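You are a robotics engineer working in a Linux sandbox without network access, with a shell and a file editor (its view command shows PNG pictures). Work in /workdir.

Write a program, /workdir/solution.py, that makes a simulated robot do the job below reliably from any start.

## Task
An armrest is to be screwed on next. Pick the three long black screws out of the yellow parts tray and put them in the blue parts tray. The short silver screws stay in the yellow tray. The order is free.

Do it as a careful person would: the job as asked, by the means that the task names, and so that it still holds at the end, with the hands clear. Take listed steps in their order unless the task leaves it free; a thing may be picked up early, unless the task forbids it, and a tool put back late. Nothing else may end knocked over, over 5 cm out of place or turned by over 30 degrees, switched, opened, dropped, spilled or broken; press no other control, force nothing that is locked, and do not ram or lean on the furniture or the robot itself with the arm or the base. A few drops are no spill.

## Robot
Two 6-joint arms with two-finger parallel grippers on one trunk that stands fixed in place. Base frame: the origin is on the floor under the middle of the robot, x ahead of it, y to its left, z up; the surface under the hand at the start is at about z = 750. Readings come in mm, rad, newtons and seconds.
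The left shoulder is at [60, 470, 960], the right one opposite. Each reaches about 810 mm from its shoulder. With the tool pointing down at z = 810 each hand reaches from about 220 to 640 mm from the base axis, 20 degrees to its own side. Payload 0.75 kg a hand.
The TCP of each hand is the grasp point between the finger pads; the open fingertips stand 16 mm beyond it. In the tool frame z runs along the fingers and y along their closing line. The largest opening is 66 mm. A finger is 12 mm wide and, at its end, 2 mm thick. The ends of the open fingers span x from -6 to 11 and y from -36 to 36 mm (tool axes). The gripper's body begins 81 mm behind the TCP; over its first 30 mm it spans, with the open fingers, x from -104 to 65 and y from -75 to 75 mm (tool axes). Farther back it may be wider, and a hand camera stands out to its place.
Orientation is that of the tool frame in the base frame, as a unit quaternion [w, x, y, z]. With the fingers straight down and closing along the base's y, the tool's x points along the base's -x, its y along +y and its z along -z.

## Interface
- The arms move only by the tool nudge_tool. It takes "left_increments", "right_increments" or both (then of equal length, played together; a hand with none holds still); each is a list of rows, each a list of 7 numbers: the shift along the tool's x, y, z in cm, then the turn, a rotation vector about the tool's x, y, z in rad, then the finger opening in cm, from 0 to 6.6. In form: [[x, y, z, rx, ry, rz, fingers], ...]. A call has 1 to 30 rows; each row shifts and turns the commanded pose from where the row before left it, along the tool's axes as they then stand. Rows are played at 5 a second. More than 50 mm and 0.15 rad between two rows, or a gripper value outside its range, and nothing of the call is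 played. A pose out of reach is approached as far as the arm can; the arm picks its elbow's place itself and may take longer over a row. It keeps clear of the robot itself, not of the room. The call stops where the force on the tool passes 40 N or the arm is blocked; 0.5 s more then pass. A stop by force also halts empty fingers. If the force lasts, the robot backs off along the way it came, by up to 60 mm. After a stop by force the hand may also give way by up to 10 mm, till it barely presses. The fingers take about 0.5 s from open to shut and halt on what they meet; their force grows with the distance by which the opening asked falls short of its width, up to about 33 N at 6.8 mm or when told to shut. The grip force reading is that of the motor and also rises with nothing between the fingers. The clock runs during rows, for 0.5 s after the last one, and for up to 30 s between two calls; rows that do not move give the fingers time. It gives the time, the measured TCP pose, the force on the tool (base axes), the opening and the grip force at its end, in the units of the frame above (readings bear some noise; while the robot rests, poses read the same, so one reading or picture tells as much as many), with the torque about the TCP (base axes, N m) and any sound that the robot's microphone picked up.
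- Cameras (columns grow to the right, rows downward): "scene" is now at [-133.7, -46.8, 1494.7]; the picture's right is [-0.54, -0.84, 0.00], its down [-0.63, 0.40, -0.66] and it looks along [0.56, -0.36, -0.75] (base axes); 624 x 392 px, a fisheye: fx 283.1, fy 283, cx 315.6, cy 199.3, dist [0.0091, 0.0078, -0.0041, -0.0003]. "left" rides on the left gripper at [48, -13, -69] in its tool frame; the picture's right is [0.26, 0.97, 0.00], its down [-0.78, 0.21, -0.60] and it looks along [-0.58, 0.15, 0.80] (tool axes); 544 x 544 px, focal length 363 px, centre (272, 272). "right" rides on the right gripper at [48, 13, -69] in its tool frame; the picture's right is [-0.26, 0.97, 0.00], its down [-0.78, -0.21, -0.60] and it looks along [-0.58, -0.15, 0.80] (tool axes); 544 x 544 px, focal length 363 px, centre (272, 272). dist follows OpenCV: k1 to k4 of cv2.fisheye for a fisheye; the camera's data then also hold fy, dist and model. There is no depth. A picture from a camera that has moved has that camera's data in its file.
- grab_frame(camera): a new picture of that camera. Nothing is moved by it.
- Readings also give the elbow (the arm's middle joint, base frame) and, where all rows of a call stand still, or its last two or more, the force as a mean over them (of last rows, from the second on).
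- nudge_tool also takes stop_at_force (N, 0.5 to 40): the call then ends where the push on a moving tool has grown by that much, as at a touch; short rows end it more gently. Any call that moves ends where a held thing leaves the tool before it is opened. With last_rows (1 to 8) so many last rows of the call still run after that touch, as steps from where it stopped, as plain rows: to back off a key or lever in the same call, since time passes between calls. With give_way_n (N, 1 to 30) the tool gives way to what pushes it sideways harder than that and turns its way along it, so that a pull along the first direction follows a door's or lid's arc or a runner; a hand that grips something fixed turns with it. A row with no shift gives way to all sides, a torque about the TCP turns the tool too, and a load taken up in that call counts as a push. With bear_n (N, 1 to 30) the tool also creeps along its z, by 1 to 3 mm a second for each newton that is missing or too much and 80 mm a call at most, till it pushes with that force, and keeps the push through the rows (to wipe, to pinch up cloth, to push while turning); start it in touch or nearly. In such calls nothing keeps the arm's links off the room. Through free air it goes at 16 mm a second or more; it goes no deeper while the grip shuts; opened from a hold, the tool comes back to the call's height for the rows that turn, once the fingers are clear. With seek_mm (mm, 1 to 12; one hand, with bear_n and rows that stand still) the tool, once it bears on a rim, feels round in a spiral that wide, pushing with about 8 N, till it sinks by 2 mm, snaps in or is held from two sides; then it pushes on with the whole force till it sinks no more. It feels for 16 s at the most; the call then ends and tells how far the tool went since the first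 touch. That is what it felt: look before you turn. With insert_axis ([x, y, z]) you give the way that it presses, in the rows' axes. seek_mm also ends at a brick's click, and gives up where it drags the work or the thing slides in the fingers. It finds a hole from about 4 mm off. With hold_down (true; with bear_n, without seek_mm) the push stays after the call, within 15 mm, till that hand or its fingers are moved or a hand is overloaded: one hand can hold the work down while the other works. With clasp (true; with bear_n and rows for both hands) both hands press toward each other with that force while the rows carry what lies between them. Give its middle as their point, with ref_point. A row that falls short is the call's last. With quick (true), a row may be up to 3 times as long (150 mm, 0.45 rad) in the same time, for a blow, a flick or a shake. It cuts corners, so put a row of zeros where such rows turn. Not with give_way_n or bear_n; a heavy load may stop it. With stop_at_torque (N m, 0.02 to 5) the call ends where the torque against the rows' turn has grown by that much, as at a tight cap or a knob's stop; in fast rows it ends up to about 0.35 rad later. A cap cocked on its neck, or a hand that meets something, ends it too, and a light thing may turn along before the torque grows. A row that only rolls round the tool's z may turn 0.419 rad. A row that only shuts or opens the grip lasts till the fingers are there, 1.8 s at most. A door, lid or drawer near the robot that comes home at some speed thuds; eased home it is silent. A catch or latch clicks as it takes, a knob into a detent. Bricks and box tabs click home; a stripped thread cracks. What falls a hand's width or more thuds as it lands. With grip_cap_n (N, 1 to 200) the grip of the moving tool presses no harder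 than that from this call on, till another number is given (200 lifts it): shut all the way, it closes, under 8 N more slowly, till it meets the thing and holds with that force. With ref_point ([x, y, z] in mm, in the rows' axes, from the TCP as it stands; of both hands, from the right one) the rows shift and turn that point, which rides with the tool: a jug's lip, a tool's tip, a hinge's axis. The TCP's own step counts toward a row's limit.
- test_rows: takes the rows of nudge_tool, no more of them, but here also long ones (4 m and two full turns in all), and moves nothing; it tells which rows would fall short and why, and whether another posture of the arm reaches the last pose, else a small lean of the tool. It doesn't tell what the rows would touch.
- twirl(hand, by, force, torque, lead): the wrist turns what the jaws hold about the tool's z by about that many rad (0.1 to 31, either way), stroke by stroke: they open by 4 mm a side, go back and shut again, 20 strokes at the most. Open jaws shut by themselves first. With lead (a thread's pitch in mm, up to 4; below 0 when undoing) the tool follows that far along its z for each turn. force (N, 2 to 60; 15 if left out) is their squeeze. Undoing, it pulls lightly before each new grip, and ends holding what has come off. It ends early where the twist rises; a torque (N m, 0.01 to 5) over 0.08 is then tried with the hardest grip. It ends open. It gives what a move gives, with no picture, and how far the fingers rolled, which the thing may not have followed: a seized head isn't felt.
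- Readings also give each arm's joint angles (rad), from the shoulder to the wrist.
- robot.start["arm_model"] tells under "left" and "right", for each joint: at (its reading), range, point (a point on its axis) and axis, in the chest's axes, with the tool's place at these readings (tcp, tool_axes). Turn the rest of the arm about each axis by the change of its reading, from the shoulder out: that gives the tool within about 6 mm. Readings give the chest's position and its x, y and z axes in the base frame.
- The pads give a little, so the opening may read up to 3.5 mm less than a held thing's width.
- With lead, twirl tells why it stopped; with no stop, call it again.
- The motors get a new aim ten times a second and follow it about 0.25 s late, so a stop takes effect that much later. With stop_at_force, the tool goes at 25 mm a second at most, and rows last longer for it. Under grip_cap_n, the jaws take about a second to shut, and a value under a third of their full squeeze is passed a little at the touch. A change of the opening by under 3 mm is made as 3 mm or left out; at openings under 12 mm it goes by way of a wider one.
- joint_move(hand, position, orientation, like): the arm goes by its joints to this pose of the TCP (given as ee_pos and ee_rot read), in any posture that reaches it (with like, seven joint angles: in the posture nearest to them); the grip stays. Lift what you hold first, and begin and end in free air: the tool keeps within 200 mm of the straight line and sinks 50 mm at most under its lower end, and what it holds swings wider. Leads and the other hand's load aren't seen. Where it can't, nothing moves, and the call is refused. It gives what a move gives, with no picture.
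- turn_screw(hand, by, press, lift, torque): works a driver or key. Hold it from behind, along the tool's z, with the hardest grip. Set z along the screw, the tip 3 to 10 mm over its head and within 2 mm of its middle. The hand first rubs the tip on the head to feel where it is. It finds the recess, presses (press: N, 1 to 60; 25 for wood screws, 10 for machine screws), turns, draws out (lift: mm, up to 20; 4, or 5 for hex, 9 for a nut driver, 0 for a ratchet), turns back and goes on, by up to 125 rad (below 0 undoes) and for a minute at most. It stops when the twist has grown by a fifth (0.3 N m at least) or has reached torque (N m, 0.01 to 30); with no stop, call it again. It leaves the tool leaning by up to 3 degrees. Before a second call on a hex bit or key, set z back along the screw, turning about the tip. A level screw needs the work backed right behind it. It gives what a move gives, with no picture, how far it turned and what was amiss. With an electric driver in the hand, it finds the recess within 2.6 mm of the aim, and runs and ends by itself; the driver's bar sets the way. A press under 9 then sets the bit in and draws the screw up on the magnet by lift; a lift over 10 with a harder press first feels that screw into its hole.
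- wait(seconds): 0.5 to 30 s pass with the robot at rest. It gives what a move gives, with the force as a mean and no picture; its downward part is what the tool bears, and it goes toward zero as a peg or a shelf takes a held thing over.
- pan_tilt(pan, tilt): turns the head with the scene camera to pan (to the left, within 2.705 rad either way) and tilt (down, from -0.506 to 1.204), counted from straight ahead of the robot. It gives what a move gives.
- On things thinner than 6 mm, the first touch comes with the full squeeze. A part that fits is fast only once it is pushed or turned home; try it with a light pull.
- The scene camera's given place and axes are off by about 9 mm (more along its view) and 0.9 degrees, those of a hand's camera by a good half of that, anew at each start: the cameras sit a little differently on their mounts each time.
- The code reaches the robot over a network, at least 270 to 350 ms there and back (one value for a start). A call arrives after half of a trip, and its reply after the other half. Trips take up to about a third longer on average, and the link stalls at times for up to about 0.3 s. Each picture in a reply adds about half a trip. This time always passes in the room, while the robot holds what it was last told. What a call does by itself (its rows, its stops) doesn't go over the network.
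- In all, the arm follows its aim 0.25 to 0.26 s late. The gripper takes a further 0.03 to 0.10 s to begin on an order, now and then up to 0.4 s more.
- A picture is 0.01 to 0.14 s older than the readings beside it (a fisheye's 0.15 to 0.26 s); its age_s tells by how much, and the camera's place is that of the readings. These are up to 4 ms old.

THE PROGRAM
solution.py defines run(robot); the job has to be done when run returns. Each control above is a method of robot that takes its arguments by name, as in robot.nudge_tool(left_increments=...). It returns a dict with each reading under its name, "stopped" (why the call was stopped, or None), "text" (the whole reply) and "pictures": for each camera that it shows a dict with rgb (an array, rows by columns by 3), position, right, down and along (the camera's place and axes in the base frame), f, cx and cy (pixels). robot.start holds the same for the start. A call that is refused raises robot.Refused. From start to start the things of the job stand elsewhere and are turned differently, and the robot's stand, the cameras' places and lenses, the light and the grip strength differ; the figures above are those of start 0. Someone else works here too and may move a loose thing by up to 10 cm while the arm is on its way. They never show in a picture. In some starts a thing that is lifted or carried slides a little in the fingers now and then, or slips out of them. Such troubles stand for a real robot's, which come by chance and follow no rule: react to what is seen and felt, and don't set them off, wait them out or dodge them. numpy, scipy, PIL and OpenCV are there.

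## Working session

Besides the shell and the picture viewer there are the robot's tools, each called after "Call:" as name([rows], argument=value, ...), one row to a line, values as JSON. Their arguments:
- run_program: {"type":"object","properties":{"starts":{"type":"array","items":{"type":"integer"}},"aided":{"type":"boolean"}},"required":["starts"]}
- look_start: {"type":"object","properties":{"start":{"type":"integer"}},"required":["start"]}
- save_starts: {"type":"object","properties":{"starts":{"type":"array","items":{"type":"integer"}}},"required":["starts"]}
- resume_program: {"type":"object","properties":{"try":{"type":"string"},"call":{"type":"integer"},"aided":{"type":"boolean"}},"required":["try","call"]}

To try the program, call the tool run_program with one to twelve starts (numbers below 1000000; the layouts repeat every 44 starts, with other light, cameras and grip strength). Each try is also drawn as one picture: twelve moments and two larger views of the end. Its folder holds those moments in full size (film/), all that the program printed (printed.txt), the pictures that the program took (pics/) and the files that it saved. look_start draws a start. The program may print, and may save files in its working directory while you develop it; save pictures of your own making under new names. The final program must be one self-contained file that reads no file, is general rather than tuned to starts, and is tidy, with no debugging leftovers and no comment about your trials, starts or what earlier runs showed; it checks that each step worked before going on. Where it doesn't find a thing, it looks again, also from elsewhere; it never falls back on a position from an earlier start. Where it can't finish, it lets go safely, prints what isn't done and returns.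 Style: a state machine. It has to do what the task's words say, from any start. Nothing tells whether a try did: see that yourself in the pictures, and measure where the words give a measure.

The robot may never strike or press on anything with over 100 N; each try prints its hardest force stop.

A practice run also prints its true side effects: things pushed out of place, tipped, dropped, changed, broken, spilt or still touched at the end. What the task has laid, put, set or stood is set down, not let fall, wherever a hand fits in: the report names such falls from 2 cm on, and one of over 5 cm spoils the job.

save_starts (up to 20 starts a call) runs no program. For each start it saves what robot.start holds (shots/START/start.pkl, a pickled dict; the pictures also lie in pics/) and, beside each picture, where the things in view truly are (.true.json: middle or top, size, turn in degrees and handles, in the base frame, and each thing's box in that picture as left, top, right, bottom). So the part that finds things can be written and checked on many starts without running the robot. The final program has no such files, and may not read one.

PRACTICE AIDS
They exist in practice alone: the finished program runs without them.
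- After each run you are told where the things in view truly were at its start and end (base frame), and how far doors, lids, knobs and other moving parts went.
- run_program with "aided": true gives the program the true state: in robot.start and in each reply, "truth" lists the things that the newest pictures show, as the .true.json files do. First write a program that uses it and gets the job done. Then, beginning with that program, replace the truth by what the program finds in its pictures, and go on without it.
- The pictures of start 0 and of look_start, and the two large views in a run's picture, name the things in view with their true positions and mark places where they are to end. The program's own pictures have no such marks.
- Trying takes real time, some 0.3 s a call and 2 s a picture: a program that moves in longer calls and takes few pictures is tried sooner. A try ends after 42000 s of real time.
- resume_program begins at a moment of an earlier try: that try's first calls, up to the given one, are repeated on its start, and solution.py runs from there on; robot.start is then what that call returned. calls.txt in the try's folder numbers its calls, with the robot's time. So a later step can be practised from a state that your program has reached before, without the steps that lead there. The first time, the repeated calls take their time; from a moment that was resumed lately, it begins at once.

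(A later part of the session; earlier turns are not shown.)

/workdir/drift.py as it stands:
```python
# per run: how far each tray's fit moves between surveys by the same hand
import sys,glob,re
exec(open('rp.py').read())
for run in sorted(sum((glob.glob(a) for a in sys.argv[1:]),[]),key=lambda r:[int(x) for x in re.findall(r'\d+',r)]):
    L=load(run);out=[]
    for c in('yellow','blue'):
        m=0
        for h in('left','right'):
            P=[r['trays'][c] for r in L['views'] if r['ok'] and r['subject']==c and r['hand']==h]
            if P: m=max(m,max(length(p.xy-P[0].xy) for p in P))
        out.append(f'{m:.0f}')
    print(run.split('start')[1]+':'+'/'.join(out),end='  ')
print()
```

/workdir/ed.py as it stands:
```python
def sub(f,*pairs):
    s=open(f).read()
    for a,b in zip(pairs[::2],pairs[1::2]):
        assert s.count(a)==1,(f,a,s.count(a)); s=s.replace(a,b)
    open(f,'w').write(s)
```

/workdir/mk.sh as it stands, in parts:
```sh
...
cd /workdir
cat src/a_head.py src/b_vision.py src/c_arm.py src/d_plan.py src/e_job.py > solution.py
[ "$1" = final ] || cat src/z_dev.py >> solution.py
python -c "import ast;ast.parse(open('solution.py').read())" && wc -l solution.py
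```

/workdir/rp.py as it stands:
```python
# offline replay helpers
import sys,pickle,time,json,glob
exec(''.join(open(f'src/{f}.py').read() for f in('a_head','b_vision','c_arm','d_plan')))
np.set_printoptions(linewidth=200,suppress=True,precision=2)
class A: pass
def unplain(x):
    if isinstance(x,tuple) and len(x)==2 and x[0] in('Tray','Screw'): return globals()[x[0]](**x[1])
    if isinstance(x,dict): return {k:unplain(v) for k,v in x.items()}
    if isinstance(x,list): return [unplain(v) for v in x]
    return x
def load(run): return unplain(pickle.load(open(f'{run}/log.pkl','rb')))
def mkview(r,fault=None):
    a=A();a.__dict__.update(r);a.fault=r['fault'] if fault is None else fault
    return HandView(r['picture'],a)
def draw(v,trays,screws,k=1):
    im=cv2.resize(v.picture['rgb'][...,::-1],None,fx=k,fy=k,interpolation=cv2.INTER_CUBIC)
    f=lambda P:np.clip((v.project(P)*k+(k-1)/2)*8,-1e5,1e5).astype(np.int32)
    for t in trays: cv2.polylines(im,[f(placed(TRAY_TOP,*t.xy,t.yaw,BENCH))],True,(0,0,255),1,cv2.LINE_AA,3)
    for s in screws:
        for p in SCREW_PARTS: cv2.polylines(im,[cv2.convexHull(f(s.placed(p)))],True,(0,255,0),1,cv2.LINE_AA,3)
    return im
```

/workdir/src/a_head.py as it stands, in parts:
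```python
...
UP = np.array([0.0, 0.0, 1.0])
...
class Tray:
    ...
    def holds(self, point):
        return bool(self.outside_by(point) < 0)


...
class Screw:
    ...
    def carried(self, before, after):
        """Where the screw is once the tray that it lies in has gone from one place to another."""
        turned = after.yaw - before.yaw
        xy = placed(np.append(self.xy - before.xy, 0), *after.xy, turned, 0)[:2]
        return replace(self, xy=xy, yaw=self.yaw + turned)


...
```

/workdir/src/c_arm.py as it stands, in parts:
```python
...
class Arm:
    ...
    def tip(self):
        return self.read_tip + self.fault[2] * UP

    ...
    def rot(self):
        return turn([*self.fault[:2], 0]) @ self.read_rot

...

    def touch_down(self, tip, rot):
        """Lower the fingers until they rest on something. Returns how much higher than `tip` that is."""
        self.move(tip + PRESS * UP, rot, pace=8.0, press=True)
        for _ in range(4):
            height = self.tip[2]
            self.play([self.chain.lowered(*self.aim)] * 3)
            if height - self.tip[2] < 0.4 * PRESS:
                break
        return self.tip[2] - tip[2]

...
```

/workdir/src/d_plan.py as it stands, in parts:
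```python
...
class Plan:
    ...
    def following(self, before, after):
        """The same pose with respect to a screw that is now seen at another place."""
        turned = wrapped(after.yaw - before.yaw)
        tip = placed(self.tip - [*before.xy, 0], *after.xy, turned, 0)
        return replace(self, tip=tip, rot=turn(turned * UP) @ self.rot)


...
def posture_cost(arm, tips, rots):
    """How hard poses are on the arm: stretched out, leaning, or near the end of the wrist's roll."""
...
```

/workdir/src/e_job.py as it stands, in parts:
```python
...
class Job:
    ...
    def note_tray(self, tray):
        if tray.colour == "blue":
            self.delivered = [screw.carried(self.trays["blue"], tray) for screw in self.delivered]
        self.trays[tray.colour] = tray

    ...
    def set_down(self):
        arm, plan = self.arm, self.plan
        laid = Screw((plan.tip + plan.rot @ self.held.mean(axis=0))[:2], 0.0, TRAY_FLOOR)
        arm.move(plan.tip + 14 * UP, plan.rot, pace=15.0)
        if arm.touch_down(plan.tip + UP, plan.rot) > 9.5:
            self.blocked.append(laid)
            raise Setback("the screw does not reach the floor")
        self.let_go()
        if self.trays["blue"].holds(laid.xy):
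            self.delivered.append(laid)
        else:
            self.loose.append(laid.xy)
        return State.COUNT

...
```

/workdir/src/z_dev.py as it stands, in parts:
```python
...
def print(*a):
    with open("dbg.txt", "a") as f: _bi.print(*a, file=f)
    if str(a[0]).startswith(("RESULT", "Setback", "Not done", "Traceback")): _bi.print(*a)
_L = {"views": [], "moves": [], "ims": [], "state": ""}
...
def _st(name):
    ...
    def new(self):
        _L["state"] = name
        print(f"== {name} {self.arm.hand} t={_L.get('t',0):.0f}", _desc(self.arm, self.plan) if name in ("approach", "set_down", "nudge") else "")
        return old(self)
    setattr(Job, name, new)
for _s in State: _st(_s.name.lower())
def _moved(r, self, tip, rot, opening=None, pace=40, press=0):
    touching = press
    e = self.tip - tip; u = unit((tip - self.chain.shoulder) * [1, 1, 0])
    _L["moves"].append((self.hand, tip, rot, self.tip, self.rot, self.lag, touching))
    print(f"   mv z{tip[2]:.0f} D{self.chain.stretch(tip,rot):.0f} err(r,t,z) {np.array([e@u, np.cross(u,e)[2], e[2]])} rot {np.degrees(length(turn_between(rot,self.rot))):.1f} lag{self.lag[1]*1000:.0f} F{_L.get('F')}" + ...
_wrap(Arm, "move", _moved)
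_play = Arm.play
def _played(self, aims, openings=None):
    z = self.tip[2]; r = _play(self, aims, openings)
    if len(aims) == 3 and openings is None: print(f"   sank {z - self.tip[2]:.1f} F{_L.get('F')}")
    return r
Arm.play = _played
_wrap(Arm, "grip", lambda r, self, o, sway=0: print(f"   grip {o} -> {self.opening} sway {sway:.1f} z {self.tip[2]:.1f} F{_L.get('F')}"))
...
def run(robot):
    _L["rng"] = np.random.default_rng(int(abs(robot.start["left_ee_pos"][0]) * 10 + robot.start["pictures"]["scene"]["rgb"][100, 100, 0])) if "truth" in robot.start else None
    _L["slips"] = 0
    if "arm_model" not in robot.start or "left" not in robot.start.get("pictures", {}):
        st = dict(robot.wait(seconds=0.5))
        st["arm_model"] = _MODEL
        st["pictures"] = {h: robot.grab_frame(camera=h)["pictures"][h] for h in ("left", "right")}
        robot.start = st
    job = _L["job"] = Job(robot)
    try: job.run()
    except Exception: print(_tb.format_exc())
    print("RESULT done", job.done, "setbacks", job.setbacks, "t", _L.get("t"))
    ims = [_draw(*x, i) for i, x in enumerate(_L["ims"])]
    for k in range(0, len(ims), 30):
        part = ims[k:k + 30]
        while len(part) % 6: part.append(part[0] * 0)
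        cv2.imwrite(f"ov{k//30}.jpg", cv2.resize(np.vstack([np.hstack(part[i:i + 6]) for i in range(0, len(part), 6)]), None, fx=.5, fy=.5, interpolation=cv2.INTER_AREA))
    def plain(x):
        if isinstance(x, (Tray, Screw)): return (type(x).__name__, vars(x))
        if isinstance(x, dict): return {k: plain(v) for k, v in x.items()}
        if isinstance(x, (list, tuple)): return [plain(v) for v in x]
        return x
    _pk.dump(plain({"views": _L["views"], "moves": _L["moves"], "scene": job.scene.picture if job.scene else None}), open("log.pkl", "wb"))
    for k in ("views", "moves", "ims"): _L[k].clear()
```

Call:
run_program(starts=[505,515,517,524,522,525,526,527,528,529,530,531])

```text
start 505: the program ran to its end; ended at 358 s after 152 calls; force stops 0; side effects: none; picture: runs/023_start505/film.png
truly, at the start (base frame, mm): long screw middle [559.0, 80.0, 759.0], turned -108.0 degrees; parts tray middle [487.0, -134.0, 763.0], turned -151.0 degrees; long screw middle [528.0, 49.0, 759.0], turned -61.0 degrees; long screw middle [580.0, 44.0, 759.0], turned -14.0 degrees; short screw middle [590.0, -1.0, 759.0], turned -138.0 degrees; parts tray middle [573.0, 35.0, 763.0], turned -45.0 degrees; short screw middle [616.0, 21.0, 759.0], turned 175.0 degrees
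truly, at the end (base frame, mm): parts tray middle [484.0, -137.0, 763.0], turned -151.0 degrees; long screw middle [493.0, -114.0, 759.0], turned -137.0 degrees
truly, parts that move: spares drawer slides from 0 (shut) to 360 (open) mm: 0 at the start, 0 to 0 on the way, 0 at the end; third swivel hood of the base turns from 0 (shut) to 360 (open) degrees: -0 at the start, -0 to -0 on the way, -0 at the end
RESULT done True setbacks 0 t 357.5

start 515: the program ran to its end; ended at 177 s after 82 calls; force stops 0; side effects: none; picture: runs/023_start515/film.png
truly, at the start (base frame, mm): long screw middle [481.0, 18.0, 759.0], turned -108.0 degrees; parts tray middle [394.0, -166.0, 763.0], turned -80.0 degrees; long screw middle [451.0, -13.0, 759.0], turned -61.0 degrees; long screw middle [502.0, -18.0, 759.0], turned -14.0 degrees; short screw middle [512.0, -64.0, 759.0], turned -138.0 degrees; parts tray middle [496.0, -27.0, 763.0], turned -45.0 degrees; short screw middle [538.0, -41.0, 759.0], turned 175.0 degrees
truly, at the end (base frame, mm): long screw middle [392.0, -192.0, 759.0], turned -132.0 degrees; parts tray middle [388.0, -168.0, 763.0], turned -81.0 degrees; long screw middle [406.0, -167.0, 759.0], turned -86.0 degrees; long screw middle [387.0, -147.0, 759.0], turned -3.0 degrees; fifth twin wheel of the base middle [745.0, -507.0, 863.0], turned to -0.0 degrees (shut 0.0, open 360.0)
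truly, parts that move: spares drawer slides from 0 (shut) to 360 (open) mm: 0 at the start, 0 to 0 on the way, 0 at the end; fifth twin wheel of the base turns from 0 (shut) to 360 (open) degrees: -0 at the start, -0 to -0 on the way, -0 at the end
RESULT done True setbacks 0 t 177.3

start 517: the program ran to its end; ended at 187 s after 81 calls; force stops 0; side effects: none; picture: runs/023_start517/film.png
truly, at the start (base frame, mm): long screw middle [545.0, 23.0, 759.0], turned -108.0 degrees; parts tray middle [391.0, -142.0, 763.0], turned 61.0 degrees; long screw middle [515.0, -8.0, 759.0], turned -61.0 degrees; long screw middle [567.0, -13.0, 759.0], turned -14.0 degrees; parts tray middle [560.0, -23.0, 763.0], turned -45.0 degrees; short screw middle [577.0, -59.0, 759.0], turned -138.0 degrees; short screw middle [602.0, -37.0, 759.0], turned 175.0 degrees
truly, at the end (base frame, mm): long screw middle [357.0, -147.0, 759.0], turned -108.0 degrees; parts tray middle [381.0, -140.0, 763.0], turned 61.0 degrees; long screw middle [367.0, -116.0, 759.0], turned 38.0 degrees; long screw middle [387.0, -145.0, 759.0], turned 147.0 degrees
truly, parts that move: spares drawer slides from 0 (shut) to 360 (open) mm: 0 at the start, 0 to 0 on the way, 0 at the end; third swivel hood of the base turns from 0 (shut) to 360 (open) degrees: -0 at the start, -0 to -0 on the way, -0 at the end; third twin wheel of the base turns from 0 (shut) to 360 (open) degrees: 0 at the start, 0 to 0 on the way, 0 at the end
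RESULT done True setbacks 0 t 186.7

start 524: the program ran to its end; ended at 196 s after 82 calls; force stops 0; side effects: none; picture: runs/023_start524/film.png
truly, at the start (base frame, mm): long screw middle [585.0, -17.0, 759.0], turned -108.0 degrees; parts tray middle [465.0, -230.0, 763.0], turned 178.0 degrees; long screw middle [555.0, -48.0, 759.0], turned -61.0 degrees; long screw middle [606.0, -53.0, 759.0], turned -14.0 degrees; short screw middle [616.0, -98.0, 759.0], turned -138.0 degrees; parts tray middle [600.0, -62.0, 763.0], turned -45.0 degrees; short screw middle [642.0, -76.0, 759.0], turned 175.0 degrees
truly, at the end (base frame, mm): long screw middle [481.0, -253.0, 759.0], turned 10.0 degrees; parts tray middle [464.0, -235.0, 763.0], turned 178.0 degrees; long screw middle [442.0, -260.0, 759.0], turned 21.0 degrees; long screw middle [461.0, -232.0, 759.0], turned -64.0 degrees
truly, parts that move: fifth swivel hood of the base turns from 0 (shut) to 360 (open) degrees: -0 at the start, -0 to -0 on the way, -0 at the end; fifth twin wheel of the base turns from 0 (shut) to 360 (open) degrees: -0 at the start, -0 to -0 on the way, -0 at the end; spares drawer slides from 0 (shut) to 360 (open) mm: 0 at the start, 0 to 0 on the way, 0 at the end; third swivel hood of the base turns from 0 (shut) to 360 (open) degrees: -0 at the start, -0 to -0 on the way, -0 at the end; third twin wheel of the base turns from 0 (shut) to 360 (open) degrees: 0 at the start, 0 to 0 on the way, 0 at the end
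RESULT done True setbacks 0 t 196.3

start 522: the program ran to its end; ended at 176 s after 75 calls; force stops 0; side effects: none; picture: runs/023_start522/film.png
truly, at the start (base frame, mm): long screw middle [458.0, 110.0, 759.0], turned -108.0 degrees; parts tray middle [332.0, -70.0, 763.0], turned -156.0 degrees; long screw middle [428.0, 79.0, 759.0], turned -61.0 degrees; long screw middle [480.0, 74.0, 759.0], turned -14.0 degrees; parts tray middle [473.0, 65.0, 763.0], turned -45.0 degrees; short screw middle [490.0, 28.0, 759.0], turned -138.0 degrees
truly, at the end (base frame, mm): parts tray middle [328.0, -64.0, 763.0], turned -158.0 degrees
truly, parts that move: spares drawer slides from 0 (shut) to 360 (open) mm: 0 at the start, 0 to 0 on the way, 0 at the end
RESULT done True setbacks 0 t 176.3

start 525: the program ran to its end; ended at 196 s after 83 calls; force stops 0; side effects: none; picture: runs/023_start525/film.png
truly, at the start (base frame, mm): long screw middle [550.0, 16.0, 759.0], turned -108.0 degrees; parts tray middle [373.0, -169.0, 763.0], turned 167.0 degrees; long screw middle [519.0, -15.0, 759.0], turned -61.0 degrees; long screw middle [571.0, -20.0, 759.0], turned -14.0 degrees; parts tray middle [564.0, -30.0, 763.0], turned -45.0 degrees; short screw middle [581.0, -66.0, 759.0], turned -138.0 degrees; short screw middle [607.0, -44.0, 759.0], turned 175.0 degrees
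truly, at the end (base frame, mm): long screw middle [371.0, -191.0, 759.0], turned 51.0 degrees; parts tray middle [366.0, -170.0, 763.0], turned 163.0 degrees; long screw middle [393.0, -157.0, 759.0], turned -137.0 degrees; long screw middle [346.0, -163.0, 759.0], turned 51.0 degrees
truly, parts that move: spares drawer slides from 0 (shut) to 360 (open) mm: 0 at the start, 0 to 0 on the way, 0 at the end; third swivel hood of the base turns from 0 (shut) to 360 (open) degrees: -0 at the start, -0 to -0 on the way, -0 at the end; third twin wheel of the base turns from 0 (shut) to 360 (open) degrees: 0 at the start, 0 to 0 on the way, 0 at the end
RESULT done True setbacks 0 t 195.6

start 526: the program ran to its end; ended at 203 s after 86 calls; force stops 0; side effects: none; picture: runs/023_start526/film.png
truly, at the start (base frame, mm): long screw middle [570.0, -2.0, 759.0], turned -108.0 degrees; parts tray middle [460.0, -124.0, 763.0], turned 150.0 degrees; long screw middle [591.0, -38.0, 759.0], turned -14.0 degrees; parts tray middle [585.0, -47.0, 763.0], turned -45.0 degrees
truly, at the end (base frame, mm): long screw middle [475.0, -139.0, 759.0], turned -27.0 degrees; parts tray middle [459.0, -128.0, 763.0], turned 149.0 degrees; long screw middle [452.0, -105.0, 759.0], turned 53.0 degrees; long screw middle [450.0, -129.0, 759.0], turned -11.0 degrees
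truly, parts that move: spares drawer slides from 0 (shut) to 360 (open) mm: 0 at the start, 0 to 0 on the way, 0 at the end; third swivel hood of the base turns from 0 (shut) to 360 (open) degrees: -0 at the start, -0 to -0 on the way, -0 at the end; third twin wheel of the base turns from 0 (shut) to 360 (open) degrees: 0 at the start, 0 to 0 on the way, 0 at the end; fourth swivel hood of the base turns from 0 (shut) to 360 (open) degrees: -0 at the start, -0 to -0 on the way, -0 at the end; fifth swivel hood of the base turns from 0 (shut) to 360 (open) degrees: -0 at the start, -0 to -0 on the way, -0 at the end; fifth twin wheel of the base turns from 0 (shut) to 360 (open) degrees: -0 at the start, -0 to -0 on the way, -0 at the end
RESULT done True setbacks 0 t 202.4

start 527: the program ran to its end; ended at 170 s after 76 calls; force stops 0; side effects: none; picture: runs/023_start527/film.png
truly, at the start (base frame, mm): long screw middle [512.0, 56.0, 759.0], turned -108.0 degrees; parts tray middle [390.0, -86.0, 763.0], turned -66.0 degrees; long screw middle [482.0, 25.0, 759.0], turned -61.0 degrees; long screw middle [533.0, 20.0, 759.0], turned -14.0 degrees; short screw middle [544.0, -26.0, 759.0], turned -138.0 degrees; parts tray middle [527.0, 11.0, 763.0], turned -45.0 degrees; short screw middle [569.0, -3.0, 759.0], turned 175.0 degrees
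truly, at the end (base frame, mm): parts tray middle [390.0, -88.0, 763.0], turned -67.0 degrees
truly, parts that move: spares drawer slides from 0 (shut) to 360 (open) mm: 0 at the start, 0 to 0 on the way, 0 at the end; third swivel hood of the base turns from 0 (shut) to 360 (open) degrees: -0 at the start, -0 to -0 on the way, -0 at the end
RESULT done True setbacks 0 t 170.1

start 528: the program ran to its end; ended at 212 s after 90 calls; force stops 0; side effects: none; picture: runs/023_start528/film.png
truly, at the start (base frame, mm): long screw middle [505.0, -29.0, 759.0], turned -108.0 degrees; parts tray middle [291.0, -167.0, 763.0], turned -149.0 degrees; parts tray middle [520.0, -74.0, 763.0], turned -45.0 degrees
truly, at the end (base frame, mm): long screw middle [305.0, -157.0, 759.0], turned -126.0 degrees; parts tray middle [286.0, -166.0, 763.0], turned -149.0 degrees; long screw middle [285.0, -151.0, 759.0], turned -178.0 degrees; long screw middle [267.0, -181.0, 759.0], turned -34.0 degrees; short screw middle [539.0, -113.0, 759.0], turned -140.0 degrees
truly, parts that move: spares drawer slides from 0 (shut) to 360 (open) mm: 0 at the start, 0 to 0 on the way, 0 at the end; third swivel hood of the base turns from 0 (shut) to 360 (open) degrees: -0 at the start, -0 to -0 on the way, -0 at the end; third twin wheel of the base turns from 0 (shut) to 360 (open) degrees: 0 at the start, 0 to 0 on the way, 0 at the end; fourth swivel hood of the base turns from 0 (shut) to 360 (open) degrees: -0 at the start, -0 to -0 on the way, -0 at the end; fourth twin wheel of the base turns from 0 (shut) to 360 (open) degrees: 0 at the start, 0 to 0 on the way, 0 at the end
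RESULT done True setbacks 0 t 212.3

start 529: the program ran to its end; ended at 187 s after 82 calls; force stops 0; side effects: none; picture: runs/023_start529/film.png
truly, at the start (base frame, mm): long screw middle [511.0, 47.0, 759.0], turned -108.0 degrees; parts tray middle [392.0, -81.0, 763.0], turned -157.0 degrees; long screw middle [480.0, 16.0, 759.0], turned -61.0 degrees; long screw middle [532.0, 12.0, 759.0], turned -14.0 degrees; parts tray middle [525.0, 2.0, 763.0], turned -45.0 degrees; short screw middle [542.0, -34.0, 759.0], turned -138.0 degrees; short screw middle [568.0, -12.0, 759.0], turned 175.0 degrees
truly, at the end (base frame, mm): long screw middle [402.0, -49.0, 759.0], turned -52.0 degrees; parts tray middle [394.0, -76.0, 763.0], turned -157.0 degrees; long screw middle [404.0, -77.0, 759.0], turned -96.0 degrees; long screw middle [380.0, -76.0, 759.0], turned -128.0 degrees
truly, parts that move: spares drawer slides from 0 (shut) to 360 (open) mm: 0 at the start, 0 to 0 on the way, 0 at the end
RESULT done True setbacks 0 t 186.6

start 530: the program ran to its end; ended at 195 s after 84 calls; force stops 0; side effects: none; picture: runs/023_start530/film.png
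truly, at the start (base frame, mm): long screw middle [558.0, 10.0, 759.0], turned -108.0 degrees; parts tray middle [460.0, -132.0, 763.0], turned -153.0 degrees; long screw middle [528.0, -21.0, 759.0], turned -61.0 degrees; long screw middle [579.0, -26.0, 759.0], turned -14.0 degrees; short screw middle [589.0, -72.0, 759.0], turned -138.0 degrees; parts tray middle [573.0, -35.0, 763.0], turned -45.0 degrees; short screw middle [615.0, -49.0, 759.0], turned 175.0 degrees
truly, at the end (base frame, mm): long screw middle [444.0, -145.0, 759.0], turned -122.0 degrees; parts tray middle [456.0, -134.0, 763.0], turned -153.0 degrees; long screw middle [446.0, -114.0, 759.0], turned -68.0 degrees; long screw middle [475.0, -126.0, 759.0], turned 91.0 degrees
truly, parts that move: spares drawer slides from 0 (shut) to 360 (open) mm: 0 at the start, 0 to 0 on the way, 0 at the end; third swivel hood of the base turns from 0 (shut) to 360 (open) degrees: -0 at the start, -0 to -0 on the way, -0 at the end; third twin wheel of the base turns from 0 (shut) to 360 (open) degrees: 0 at the start, 0 to 0 on the way, 0 at the end
RESULT done True setbacks 0 t 194.6

start 531: the program ran to its end; ended at 358 s after 145 calls; force stops 0; side effects: none; picture: runs/023_start531/film.png
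truly, at the start (base frame, mm): long screw middle [593.0, 130.0, 759.0], turned -108.0 degrees; parts tray middle [426.0, -180.0, 763.0], turned -119.0 degrees; parts tray middle [608.0, 85.0, 763.0], turned -45.0 degrees
truly, at the end (base frame, mm): long screw middle [448.0, -174.0, 759.0], turned -45.0 degrees; parts tray middle [422.0, -177.0, 763.0], turned -119.0 degrees; long screw middle [415.0, -197.0, 759.0], turned 106.0 degrees
truly, parts that move: spares drawer slides from 0 (shut) to 360 (open) mm: 0 at the start, 0 to 0 on the way, 0 at the end; third swivel hood of the base turns from 0 (shut) to 360 (open) degrees: -0 at the start, -0 to -0 on the way, -0 at the end; third twin wheel of the base turns from 0 (shut) to 360 (open) degrees: 0 at the start, 0 to 0 on the way, 0 at the end; fourth swivel hood of the base turns from 0 (shut) to 360 (open) degrees: -0 at the start, -0 to -0 on the way, -0 at the end; fourth twin wheel of the base turns from 0 (shut) to 360 (open) degrees: 0 at the start, 0 to 0 on the way, 0 at the end; fifth swivel hood of the base turns from 0 (shut) to 360 (open) degrees: -0 at the start, -0 to -0 on the way, -0 at the end; fifth twin wheel of the base turns from 0 (shut) to 360 (open) degrees: -0 at the start, -0 to -0 on the way, -0 at the end
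RESULT done True setbacks 0 t 357.9
```

```bash
cd /workdir && python drift.py 'runs/023_*'; for r in runs/023_*; do printf "${r##*start}"; awk '/== nudge/{printf " N"} /TOUCH/{printf " |"} /sank/{printf " %s", $2} /early/{printf " e%s", $2}' $r/dbg.txt; echo; done; python gstat.py 'runs/023_*' | head -8
```

```text
505:5/4  515:6/14  517:8/11  522:10/5  524:5/7  525:4/7  526:3/6  527:4/2  528:6/8  529:3/6  530:5/4  531:3/4  
505 | -0.1 e0.7 | -0.2 | -0.3 e5.3 | 2.0 0.9 | 0.3 e-0.3 | 1.0 e0.4 | 2.4 0.3 | 1.0 e-0.8 | 3.0 0.0 | -0.0 e2.3 | 1.5
515 | 0.2 e0.6 | 0.4 | 0.3 e3.2 | 1.7 2.5 0.3 | 0.2 | 1.7 0.2
517 | 0.1 e0.0 | 2.1 3.9 0.9 | 0.3 e0.1 | 3.2 3.7 0.1 | 0.1 | 0.0
522 | 0.4 e0.7 | 1.0 | 0.2 e2.2 | -0.1 | 0.0 | 0.0
524 | 0.2 e0.2 | 2.3 1.7 2.6 0.0 | 0.0 e1.2 | 2.6 1.6 | 0.1 | 0.1
525 | 0.5 e-0.7 | 1.5 | 0.0 e3.5 | 3.0 3.3 0.4 | 0.9 e-1.3 | 2.1 0.4
526 | 0.1 e1.7 | 4.2 2.3 1.3 | 0.3 e1.4 | 2.7 1.4 | 0.6 e-0.4 | 3.0 0.1
527 | 0.2 e0.5 | -0.0 | 0.3 e1.2 | 0.1 | 0.4 | 1.2
528 | -0.0 e0.3 | 4.3 1.3 | 0.3 e-2.8 | 0.3 e-1.2 | 1.4 | 0.3 | 1.1
529 | 0.2 e0.1 | -0.1 | 1.7 0.2 e-2.0 | 3.3 3.1 0.8 | 2.8 1.1 e-2.1 | 2.2 0.2
530 | 0.4 e-0.3 | 3.1 2.1 0.5 | 0.2 e1.1 | 2.3 2.4 0.1 | -0.0 | 0.0
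531 | 0.2 | 0.2 | 0.3 e1.1 | 0.9 | 0.0 e3.5 | 0.3 | 0.3 | -0.0 | 0.0 e3.6 | 1.1
40 grasps
ez [-5.2 -4.4 -3.8 -3.2 -2.4 -0.7  0.8]
er [-3.3 -2.5 -1.5 -0.9 -0.2  1.   1. ]
sink [-4.2 -3.9 -2.5 -1.6 -0.7 -0.2 -0.1]
Fz (array([ 2,  3,  4,  5,  6,  7,  9, 11]), array([ 1,  3,  5, 17,  7,  3,  3,  1]))
side 0 5 13 0
side 5 15 16 0
side 15 22 2 0
```

```bash
cd /workdir && python - <<'E'
from ed import sub
sub('src/c_arm.py','''    def touch_down(self, tip, rot):''','''    def touch_down(self, tip, rot, most_steps=4):''',
'''        for _ in range(4):
            height = self.tip[2]''','''        for _ in range(most_steps):
            height = self.tip[2]''')
sub('src/e_job.py','arm.touch_down(plan.tip + UP, plan.rot) > 9.5','arm.touch_down(plan.tip + UP, plan.rot, most_steps=2) > 9.5')
sub('src/z_dev.py','''        _L["state"] = name
''','''        _L["state"] = name
        rng = _L.get("shift")
        if rng is not None and _L["shifts"] < 3 and name in ("count", "seek", "approach", "carry") and len(self.trays) == 2 and rng.random() < 0.3 and self.setbacks == _L.get("sb", 0):
            _L["shifts"] += 1
            c = "yellow" if name in ("seek", "approach") else "blue"
            w = rng.uniform(0, 6.28); d = rng.uniform(20, 100) * np.array([np.cos(w), np.sin(w)])
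            t0 = self.trays[c]; t1 = Tray(c, t0.xy + d, t0.yaw + rng.uniform(-.3, .3))
            ok = True
            if name == "approach":
                s = self.screw.carried(t0, t1) if t0.holds(self.screw.xy) else replace(self.screw, xy=self.screw.xy + d)
                p = self.plan.following(self.screw, s)
                ok = np.isfinite(posture_cost(self.arm, p.tip[None], p.rot[None])[0])
                if ok: self.plan, self.screw = p, s
            if ok:
                self.note_tray(t1); print(f"   INJECT shift {c} {d} in {name}")
        _L["sb"] = self.setbacks
''','''    _L["slips"] = 0
''','''    _L["slips"] = _L["shifts"] = 0
    _L["shift"], _L["rng"] = _L["rng"], None
''')
E
./mk.sh; tail -n 1 runs/016_start501/calls.txt
```

```text
1585 solution.py
210 541.0 s nudge_tool
```

Call:
resume_program(try="016_start501", call=210)

```text
start 501: the program ran to its end; ended at 736 s after 87 calls; force stops 0; side effects: none; picture: runs/024_start501/film.png
truly, at the start (base frame, mm): long screw middle [547.0, 84.0, 759.0], turned -108.0 degrees; parts tray middle [418.0, -155.0, 763.0], turned -158.0 degrees; long screw middle [517.0, 53.0, 759.0], turned -61.0 degrees; long screw middle [569.0, 48.0, 759.0], turned -14.0 degrees; parts tray middle [562.0, 39.0, 763.0], turned -45.0 degrees; short screw middle [579.0, 3.0, 759.0], turned -138.0 degrees; short screw middle [604.0, 25.0, 759.0], turned 175.0 degrees
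truly, at the end (base frame, mm): long screw middle [425.0, -167.0, 759.0], turned -119.0 degrees; parts tray middle [447.0, -169.0, 763.0], turned -131.0 degrees; long screw middle [466.0, -186.0, 759.0], turned -129.0 degrees; long screw middle [449.0, -143.0, 759.0], turned 5.0 degrees
truly, parts that move: spares drawer slides from 0 (shut) to 360 (open) mm: 0 at the start, 0 to 0 on the way, 0 at the end; third swivel hood of the base turns from 0 (shut) to 360 (open) degrees: -0 at the start, -0 to -0 on the way, -0 at the end; third twin wheel of the base turns from 0 (shut) to 360 (open) degrees: 0 at the start, 0 to 0 on the way, 0 at the end; fifth swivel hood of the base turns from 0 (shut) to 360 (open) degrees: -0 at the start, -0 to -0 on the way, -0 at the end; fifth twin wheel of the base turns from 0 (shut) to 360 (open) degrees: -0 at the start, -0 to -0 on the way, -0 at the end; fourth swivel hood of the base turns from 0 (shut) to 360 (open) degrees: -0 at the start, -0 to -0 on the way, -0 at the end; fourth twin wheel of the base turns from 0 (shut) to 360 (open) degrees: 0 at the start, 0 to 0 on the way, 0 at the end
Setback: the fingers do not reach down to the screw.
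RESULT done True setbacks 1 t 735.6
```

Call:
run_program(starts=[532,533,534,535,536,537,538,539], aided=true)

```text
start 532: the program ran to its end; ended at 184 s after 82 calls; force stops 0; side effects: none; picture: runs/025_start532/film.png
truly, at the start (base frame, mm): long screw middle [493.0, 30.0, 759.0], turned -108.0 degrees; parts tray middle [409.0, -103.0, 763.0], turned -25.0 degrees; long screw middle [463.0, -1.0, 759.0], turned -61.0 degrees; long screw middle [514.0, -6.0, 759.0], turned -14.0 degrees; parts tray middle [508.0, -16.0, 763.0], turned -45.0 degrees; short screw middle [524.0, -52.0, 759.0], turned -138.0 degrees
truly, at the end (base frame, mm): long screw middle [426.0, -113.0, 759.0], turned -103.0 degrees; parts tray middle [408.0, -102.0, 763.0], turned -25.0 degrees; long screw middle [403.0, -75.0, 759.0], turned -113.0 degrees; long screw middle [385.0, -99.0, 759.0], turned 43.0 degrees
truly, parts that move: spares drawer slides from 0 (shut) to 360 (open) mm: 0 at the start, 0 to 0 on the way, 0 at the end
RESULT done True setbacks 0 t 183.7

start 533: the program ran to its end; ended at 184 s after 87 calls; force stops 0; side effects: none; picture: runs/025_start533/film.png
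truly, at the start (base frame, mm): parts tray middle [409.0, -92.0, 763.0], turned -66.0 degrees; short screw middle [605.0, -87.0, 759.0], turned -138.0 degrees; parts tray middle [588.0, -51.0, 763.0], turned -45.0 degrees; short screw middle [631.0, -65.0, 759.0], turned 175.0 degrees
truly, at the end (base frame, mm): long screw middle [403.0, -74.0, 759.0], turned -84.0 degrees; parts tray middle [409.0, -92.0, 763.0], turned -66.0 degrees; long screw middle [384.0, -101.0, 759.0], turned -23.0 degrees; long screw middle [418.0, -114.0, 759.0], turned 50.0 degrees
truly, parts that move: spares drawer slides from 0 (shut) to 360 (open) mm: 0 at the start, 0 to 0 on the way, 0 at the end; third swivel hood of the base turns from 0 (shut) to 360 (open) degrees: -0 at the start, -0 to -0 on the way, -0 at the end; fifth swivel hood of the base turns from 0 (shut) to 360 (open) degrees: -0 at the start, -0 to -0 on the way, -0 at the end; third twin wheel of the base turns from 0 (shut) to 360 (open) degrees: 0 at the start, 0 to 0 on the way, 0 at the end; fourth swivel hood of the base turns from 0 (shut) to 360 (open) degrees: -0 at the start, -0 to -0 on the way, -0 at the end
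RESULT done True setbacks 0 t 183.8

start 534: the program ran to its end; ended at 171 s after 76 calls; force stops 0; side effects: none; picture: runs/025_start534/film.png
truly, at the start (base frame, mm): long screw middle [492.0, 76.0, 759.0], turned -108.0 degrees; parts tray middle [406.0, -56.0, 763.0], turned 138.0 degrees; long screw middle [462.0, 45.0, 759.0], turned -61.0 degrees; long screw middle [514.0, 40.0, 759.0], turned -14.0 degrees; parts tray middle [507.0, 31.0, 763.0], turned -45.0 degrees; short screw middle [549.0, 17.0, 759.0], turned 175.0 degrees
truly, at the end (base frame, mm): long screw middle [416.0, -72.0, 759.0], turned -74.0 degrees; parts tray middle [401.0, -51.0, 763.0], turned 139.0 degrees; long screw middle [372.0, -58.0, 759.0], turned -30.0 degrees; long screw middle [394.0, -34.0, 759.0], turned -121.0 degrees
truly, parts that move: spares drawer slides from 0 (shut) to 360 (open) mm: 0 at the start, 0 to 0 on the way, 0 at the end; third swivel hood of the base turns from 0 (shut) to 360 (open) degrees: -0 at the start, -0 to -0 on the way, -0 at the end; third twin wheel of the base turns from 0 (shut) to 360 (open) degrees: 0 at the start, 0 to 0 on the way, 0 at the end
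RESULT done True setbacks 0 t 170.9

start 535: the program ran to its end; ended at 202 s after 87 calls; force stops 0; side effects: none; picture: runs/025_start535/film.png
truly, at the start (base frame, mm): long screw middle [456.0, -7.0, 759.0], turned -108.0 degrees; parts tray middle [298.0, -87.0, 763.0], turned 116.0 degrees; long screw middle [426.0, -38.0, 759.0], turned -61.0 degrees; long screw middle [478.0, -43.0, 759.0], turned -14.0 degrees; parts tray middle [471.0, -52.0, 763.0], turned -45.0 degrees
truly, at the end (base frame, mm): long screw middle [310.0, -114.0, 759.0], turned 1.0 degrees; parts tray middle [300.0, -95.0, 763.0], turned 116.0 degrees; long screw middle [270.0, -85.0, 759.0], turned 108.0 degrees; long screw middle [299.0, -97.0, 759.0], turned 129.0 degrees; short screw middle [485.0, -84.0, 759.0], turned -138.0 degrees
truly, parts that move: spares drawer slides from 0 (shut) to 360 (open) mm: 0 at the start, 0 to 0 on the way, 0 at the end
RESULT done True setbacks 0 t 201.8

start 536: the program ran to its end; ended at 428 s after 184 calls; force stops 0; side effects: none; picture: runs/025_start536/film.png
truly, at the start (base frame, mm): parts tray middle [479.0, -167.0, 763.0], turned -1.0 degrees
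truly, at the end (base frame, mm): long screw middle [496.0, -144.0, 759.0], turned 46.0 degrees; parts tray middle [480.0, -165.0, 763.0], turned -2.0 degrees
truly, parts that move: spares drawer slides from 0 (shut) to 360 (open) mm: 0 at the start, 0 to 0 on the way, 0 at the end; third swivel hood of the base turns from 0 (shut) to 360 (open) degrees: -0 at the start, -0 to -0 on the way, -0 at the end; fifth swivel hood of the base turns from 0 (shut) to 360 (open) degrees: -0 at the start, -0 to -0 on the way, -0 at the end; fifth twin wheel of the base turns from 0 (shut) to 360 (open) degrees: -0 at the start, -0 to -0 on the way, -0 at the end
RESULT done True setbacks 0 t 428.1

start 537: the program ran to its end; ended at 462 s after 186 calls; force stops 0; side effects: none; picture: runs/025_start537/film.png
truly, at the start (base frame, mm): long screw middle [428.0, 168.0, 759.0], turned -63.0 degrees; parts tray middle [526.0, -143.0, 763.0], turned -77.0 degrees; long screw middle [428.0, 124.0, 759.0], turned -16.0 degrees; long screw middle [468.0, 157.0, 759.0], turned 31.0 degrees; parts tray middle [470.0, 146.0, 763.0], turned 0.0 degrees; short screw middle [510.0, 166.0, 759.0], turned -140.0 degrees; castor middle [611.0, 472.0, 776.0], turned 80.0 degrees; third swivel hood of the base middle [637.0, 478.0, 776.0], turned to -0.0 degrees (shut 0.0, open 360.0)
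truly, at the end (base frame, mm): parts tray middle [526.0, -141.0, 763.0], turned -77.0 degrees; long screw middle [505.0, -148.0, 759.0], turned -52.0 degrees; parts tray middle [468.0, 148.0, 763.0], turned 0.0 degrees; short screw middle [508.0, 168.0, 759.0], turned -139.0 degrees; third swivel hood of the base middle [637.0, 478.0, 776.0], turned to -0.0 degrees (shut 0.0, open 360.0); short screw middle [506.0, 132.0, 759.0], turned -90.0 degrees; third twin wheel of the base middle [656.0, 482.0, 776.0], turned to 0.0 degrees (shut 0.0, open 360.0); spares drawer middle [485.0, 290.0, 625.0], slid to 0.0 (shut 0.0, open 360.0)
truly, parts that move: third swivel hood of the base turns from 0 (shut) to 360 (open) degrees: -0 at the start, -0 to -0 on the way, -0 at the end; third twin wheel of the base turns from 0 (shut) to 360 (open) degrees: 0 at the start, 0 to 0 on the way, 0 at the end; spares drawer slides from 0 (shut) to 360 (open) mm: 0 at the start, 0 to 0 on the way, 0 at the end; fourth swivel hood of the base turns from 0 (shut) to 360 (open) degrees: -0 at the start, -0 to -0 on the way, -0 at the end; fourth twin wheel of the base turns from 0 (shut) to 360 (open) degrees: 0 at the start, 0 to 0 on the way, 0 at the end; fifth swivel hood of the base turns from 0 (shut) to 360 (open) degrees: -0 at the start, -0 to -0 on the way, -0 at the end; fifth twin wheel of the base turns from 0 (shut) to 360 (open) degrees: -0 at the start, -0 to -0 on the way, -0 at the end
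RESULT done True setbacks 0 t 461.7

start 538: the program ran to its end; ended at 187 s after 80 calls; force stops 0; side effects: none; picture: runs/025_start538/film.png
truly, at the start (base frame, mm): long screw middle [670.0, 206.0, 759.0], turned -108.0 degrees; parts tray middle [474.0, -14.0, 763.0], turned -110.0 degrees; long screw middle [640.0, 176.0, 759.0], turned -61.0 degrees; long screw middle [691.0, 171.0, 759.0], turned -14.0 degrees; short screw middle [701.0, 125.0, 759.0], turned -138.0 degrees; parts tray middle [684.0, 161.0, 763.0], turned -45.0 degrees
truly, at the end (base frame, mm): parts tray middle [475.0, -14.0, 763.0], turned -111.0 degrees
truly, parts that move: spares drawer slides from 0 (shut) to 360 (open) mm: 0 at the start, 0 to 0 on the way, 0 at the end; third swivel hood of the base turns from 0 (shut) to 360 (open) degrees: -0 at the start, -0 to -0 on the way, -0 at the end; third twin wheel of the base turns from 0 (shut) to 360 (open) degrees: 0 at the start, 0 to 0 on the way, 0 at the end; fourth swivel hood of the base turns from 0 (shut) to 360 (open) degrees: -0 at the start, -0 to -0 on the way, -0 at the end; fourth twin wheel of the base turns from 0 (shut) to 360 (open) degrees: 0 at the start, 0 to 0 on the way, 0 at the end
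RESULT done True setbacks 0 t 186.6

start 539: the program ran to its end; ended at 211 s after 92 calls; force stops 0; side effects: none; picture: runs/025_start539/film.png
truly, at the start (base frame, mm): long screw middle [456.0, -7.0, 759.0], turned -108.0 degrees; parts tray middle [361.0, -137.0, 763.0], turned 51.0 degrees; long screw middle [426.0, -38.0, 759.0], turned -61.0 degrees; long screw middle [478.0, -43.0, 759.0], turned -14.0 degrees; short screw middle [488.0, -88.0, 759.0], turned -138.0 degrees; parts tray middle [471.0, -52.0, 763.0], turned -45.0 degrees
truly, at the end (base frame, mm): long screw middle [375.0, -147.0, 759.0], turned -14.0 degrees; parts tray middle [360.0, -133.0, 763.0], turned 51.0 degrees; long screw middle [344.0, -153.0, 759.0], turned 8.0 degrees; long screw middle [369.0, -120.0, 759.0], turned 103.0 degrees; short screw middle [481.0, -87.0, 759.0], turned -137.0 degrees
truly, parts that move: spares drawer slides from 0 (shut) to 360 (open) mm: 0 at the start, 0 to 0 on the way, 0 at the end
Setback: the screw is not where it was.
RESULT done True setbacks 1 t 211.3
```

```bash
cd /workdir && grep "^==\|Setb\|screws\|grip" runs/024*/dbg.txt | cut -c1-140; for r in runs/025_*; do echo "${r##*start}"; grep -A14 INJECT $r/dbg.txt | grep "INJECT\|spot\|FAILED\|Setb\|LOST\|== rel\|== loc" | cut -c1-100; done; python drift.py 'runs/025_*'
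```

```text
== locate left t=542 
== count left t=542 
      screws [ 411.9 -170.2] -73 [ 437.7 -150.2] 88
      screws [ 437.1 -150.3] 88 [ 411.1 -170.4] -72
== seek left t=567 
      screws
      screws
== search left t=587 
      screws [ 414.9 -172.2] -73 [ 375.2 -159.1] 132 [ 440.5 -152. ] 89
== seek left t=590 
      screws
      screws [ 415.7 -174. ] -71 [ 441.6 -153.6] 89 [ 375.7 -160.4] 133
      screws [ 418.8 -166.2] -79 [ 447.2 -149.4] 82
      screws
      screws [ 444.5 -167. ] 82 [ 377.  -164.6] 124 [ 415.3 -184.3] -79
== approach right t=622 cost 1.3 tip [ 372.  -157.2  751.4] lean 16 side 0 D 458 roll -1.0 open 23 s 8 askew 0 gap 12
Setback: the fingers do not reach down to the screw.
== count right t=664 
      screws [ 424.4 -160.6] -79 [ 452.7 -143.8] 81
== seek right t=669 
      screws
      screws [ 444.2 -167.6] 82 [ 376.2 -165.2] 124 [ 414.8 -185.2] -79
== approach right t=684 cost 1.5 tip [ 371.1 -156.3  751.9] lean 8 side 8 D 413 roll 1.9 open 23 s 10 askew 1 gap 5
== grasp right t=697 
   grip 0.0 -> 11.3 sway -6.3 z 752.6 F[-4 -4 14]
== carry right t=705 
== set_down right t=713 cost 1.2 tip [ 460.  -181.4  755.4] lean 0 side 0 D 493 roll 1.7 open 18 s -63 askew -3 gap 17
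   grip 18.3 -> 18.3 sway 0.0 z 757.0 F[ 6  5 11]
== count right t=723 
      screws [ 449.4 -151.1] 76 [ 421.  -166.8] -71 [ 460.9 -195.3] 134
== confirm right t=726 
      screws
== finish right t=729 
532
   INJECT shift yellow [-19.2  35.2] in seek
      fit yellow FAILED
      spot yellow [511.7 -16.7] -43 share 0.40 off 44 15
      fit yellow FAILED
533
   INJECT shift blue [-14.4  20.2] in count
   INJECT shift yellow [  5.3 -45.1] in seek
      fit yellow FAILED
      spot yellow [583.7 -47.9] -45 share 0.65 off 45 0
534
   INJECT shift blue [-20.8 -49.8] in carry
      spot blue [413.3 -49.7] -39 share 0.38 off 58 0
      spot blue [407.3 -49.7] -44 share 0.47 off 6 -5
   INJECT shift blue [-11.   20.6] in count
535
   INJECT shift blue [-68.2 -13.5] in count
      fit blue FAILED
      spot blue [298.8 -79.5] -68 share 0.66 off 76 0
   INJECT shift yellow [ 62.  -46.7] in seek
      fit yellow FAILED
      spot yellow [474.  -46.7] -47 share 0.85 off 87 -10
   INJECT shift yellow [-40.   89.6] in seek
      fit yellow FAILED
      spot yellow [464.6 -51.5] -49 share 0.86 off 93 10
536
   INJECT shift blue [-19.2 -20.3] in count
   INJECT shift blue [ 33.7 -25.3] in carry
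== relay left t=47 
   INJECT shift blue [-42.3  11.7] in count
      fit blue FAILED
      spot blue [ 483.3 -173.5] -4 share 0.95 off 50 0
537
   INJECT shift yellow [-25.9  33.1] in seek
   INJECT shift blue [-40.2  61.6] in carry
      spot blue [ 532.1 -145. ] -70 share 0.61 off 75 0
      spot blue [ 532.1 -148. ] -70 share 0.66 off 3 0
   INJECT shift blue [-43.9 -48.9] in count
      fit blue FAILED
      spot blue [ 524.2 -148.9] -74 share 0.75 off 58 10
538
   INJECT shift blue [73.  7.] in carry
      spot blue [478.2 -10.1] 73 share 0.16 off 70 5
      spot blue [478.2 -13.1] 73 share 0.73 off 3 0
   INJECT shift yellow [ 95.2 -10.2] in seek
      fit yellow FAILED
      spot yellow [688.1 157.8] -43 share 0.69 off 96 15
   INJECT shift blue [-22.4  25.7] in count
      fit blue FAILED
      spot blue [476.8  -3.6] 72 share 0.84 off 32 5
539
   INJECT shift blue [  6.  -89.9] in count
      fit blue FAILED
      spot blue [ 367.9 -138.5] 48 share 0.57 off 87 0
   INJECT shift yellow [-88.6  23.7] in approach
      track LOST
Setback: the screw is not where it was.
532:8/5  533:6/1  534:6/7  535:7/11  536:7/7  537:9/3  538:5/4  539:9/5  
```

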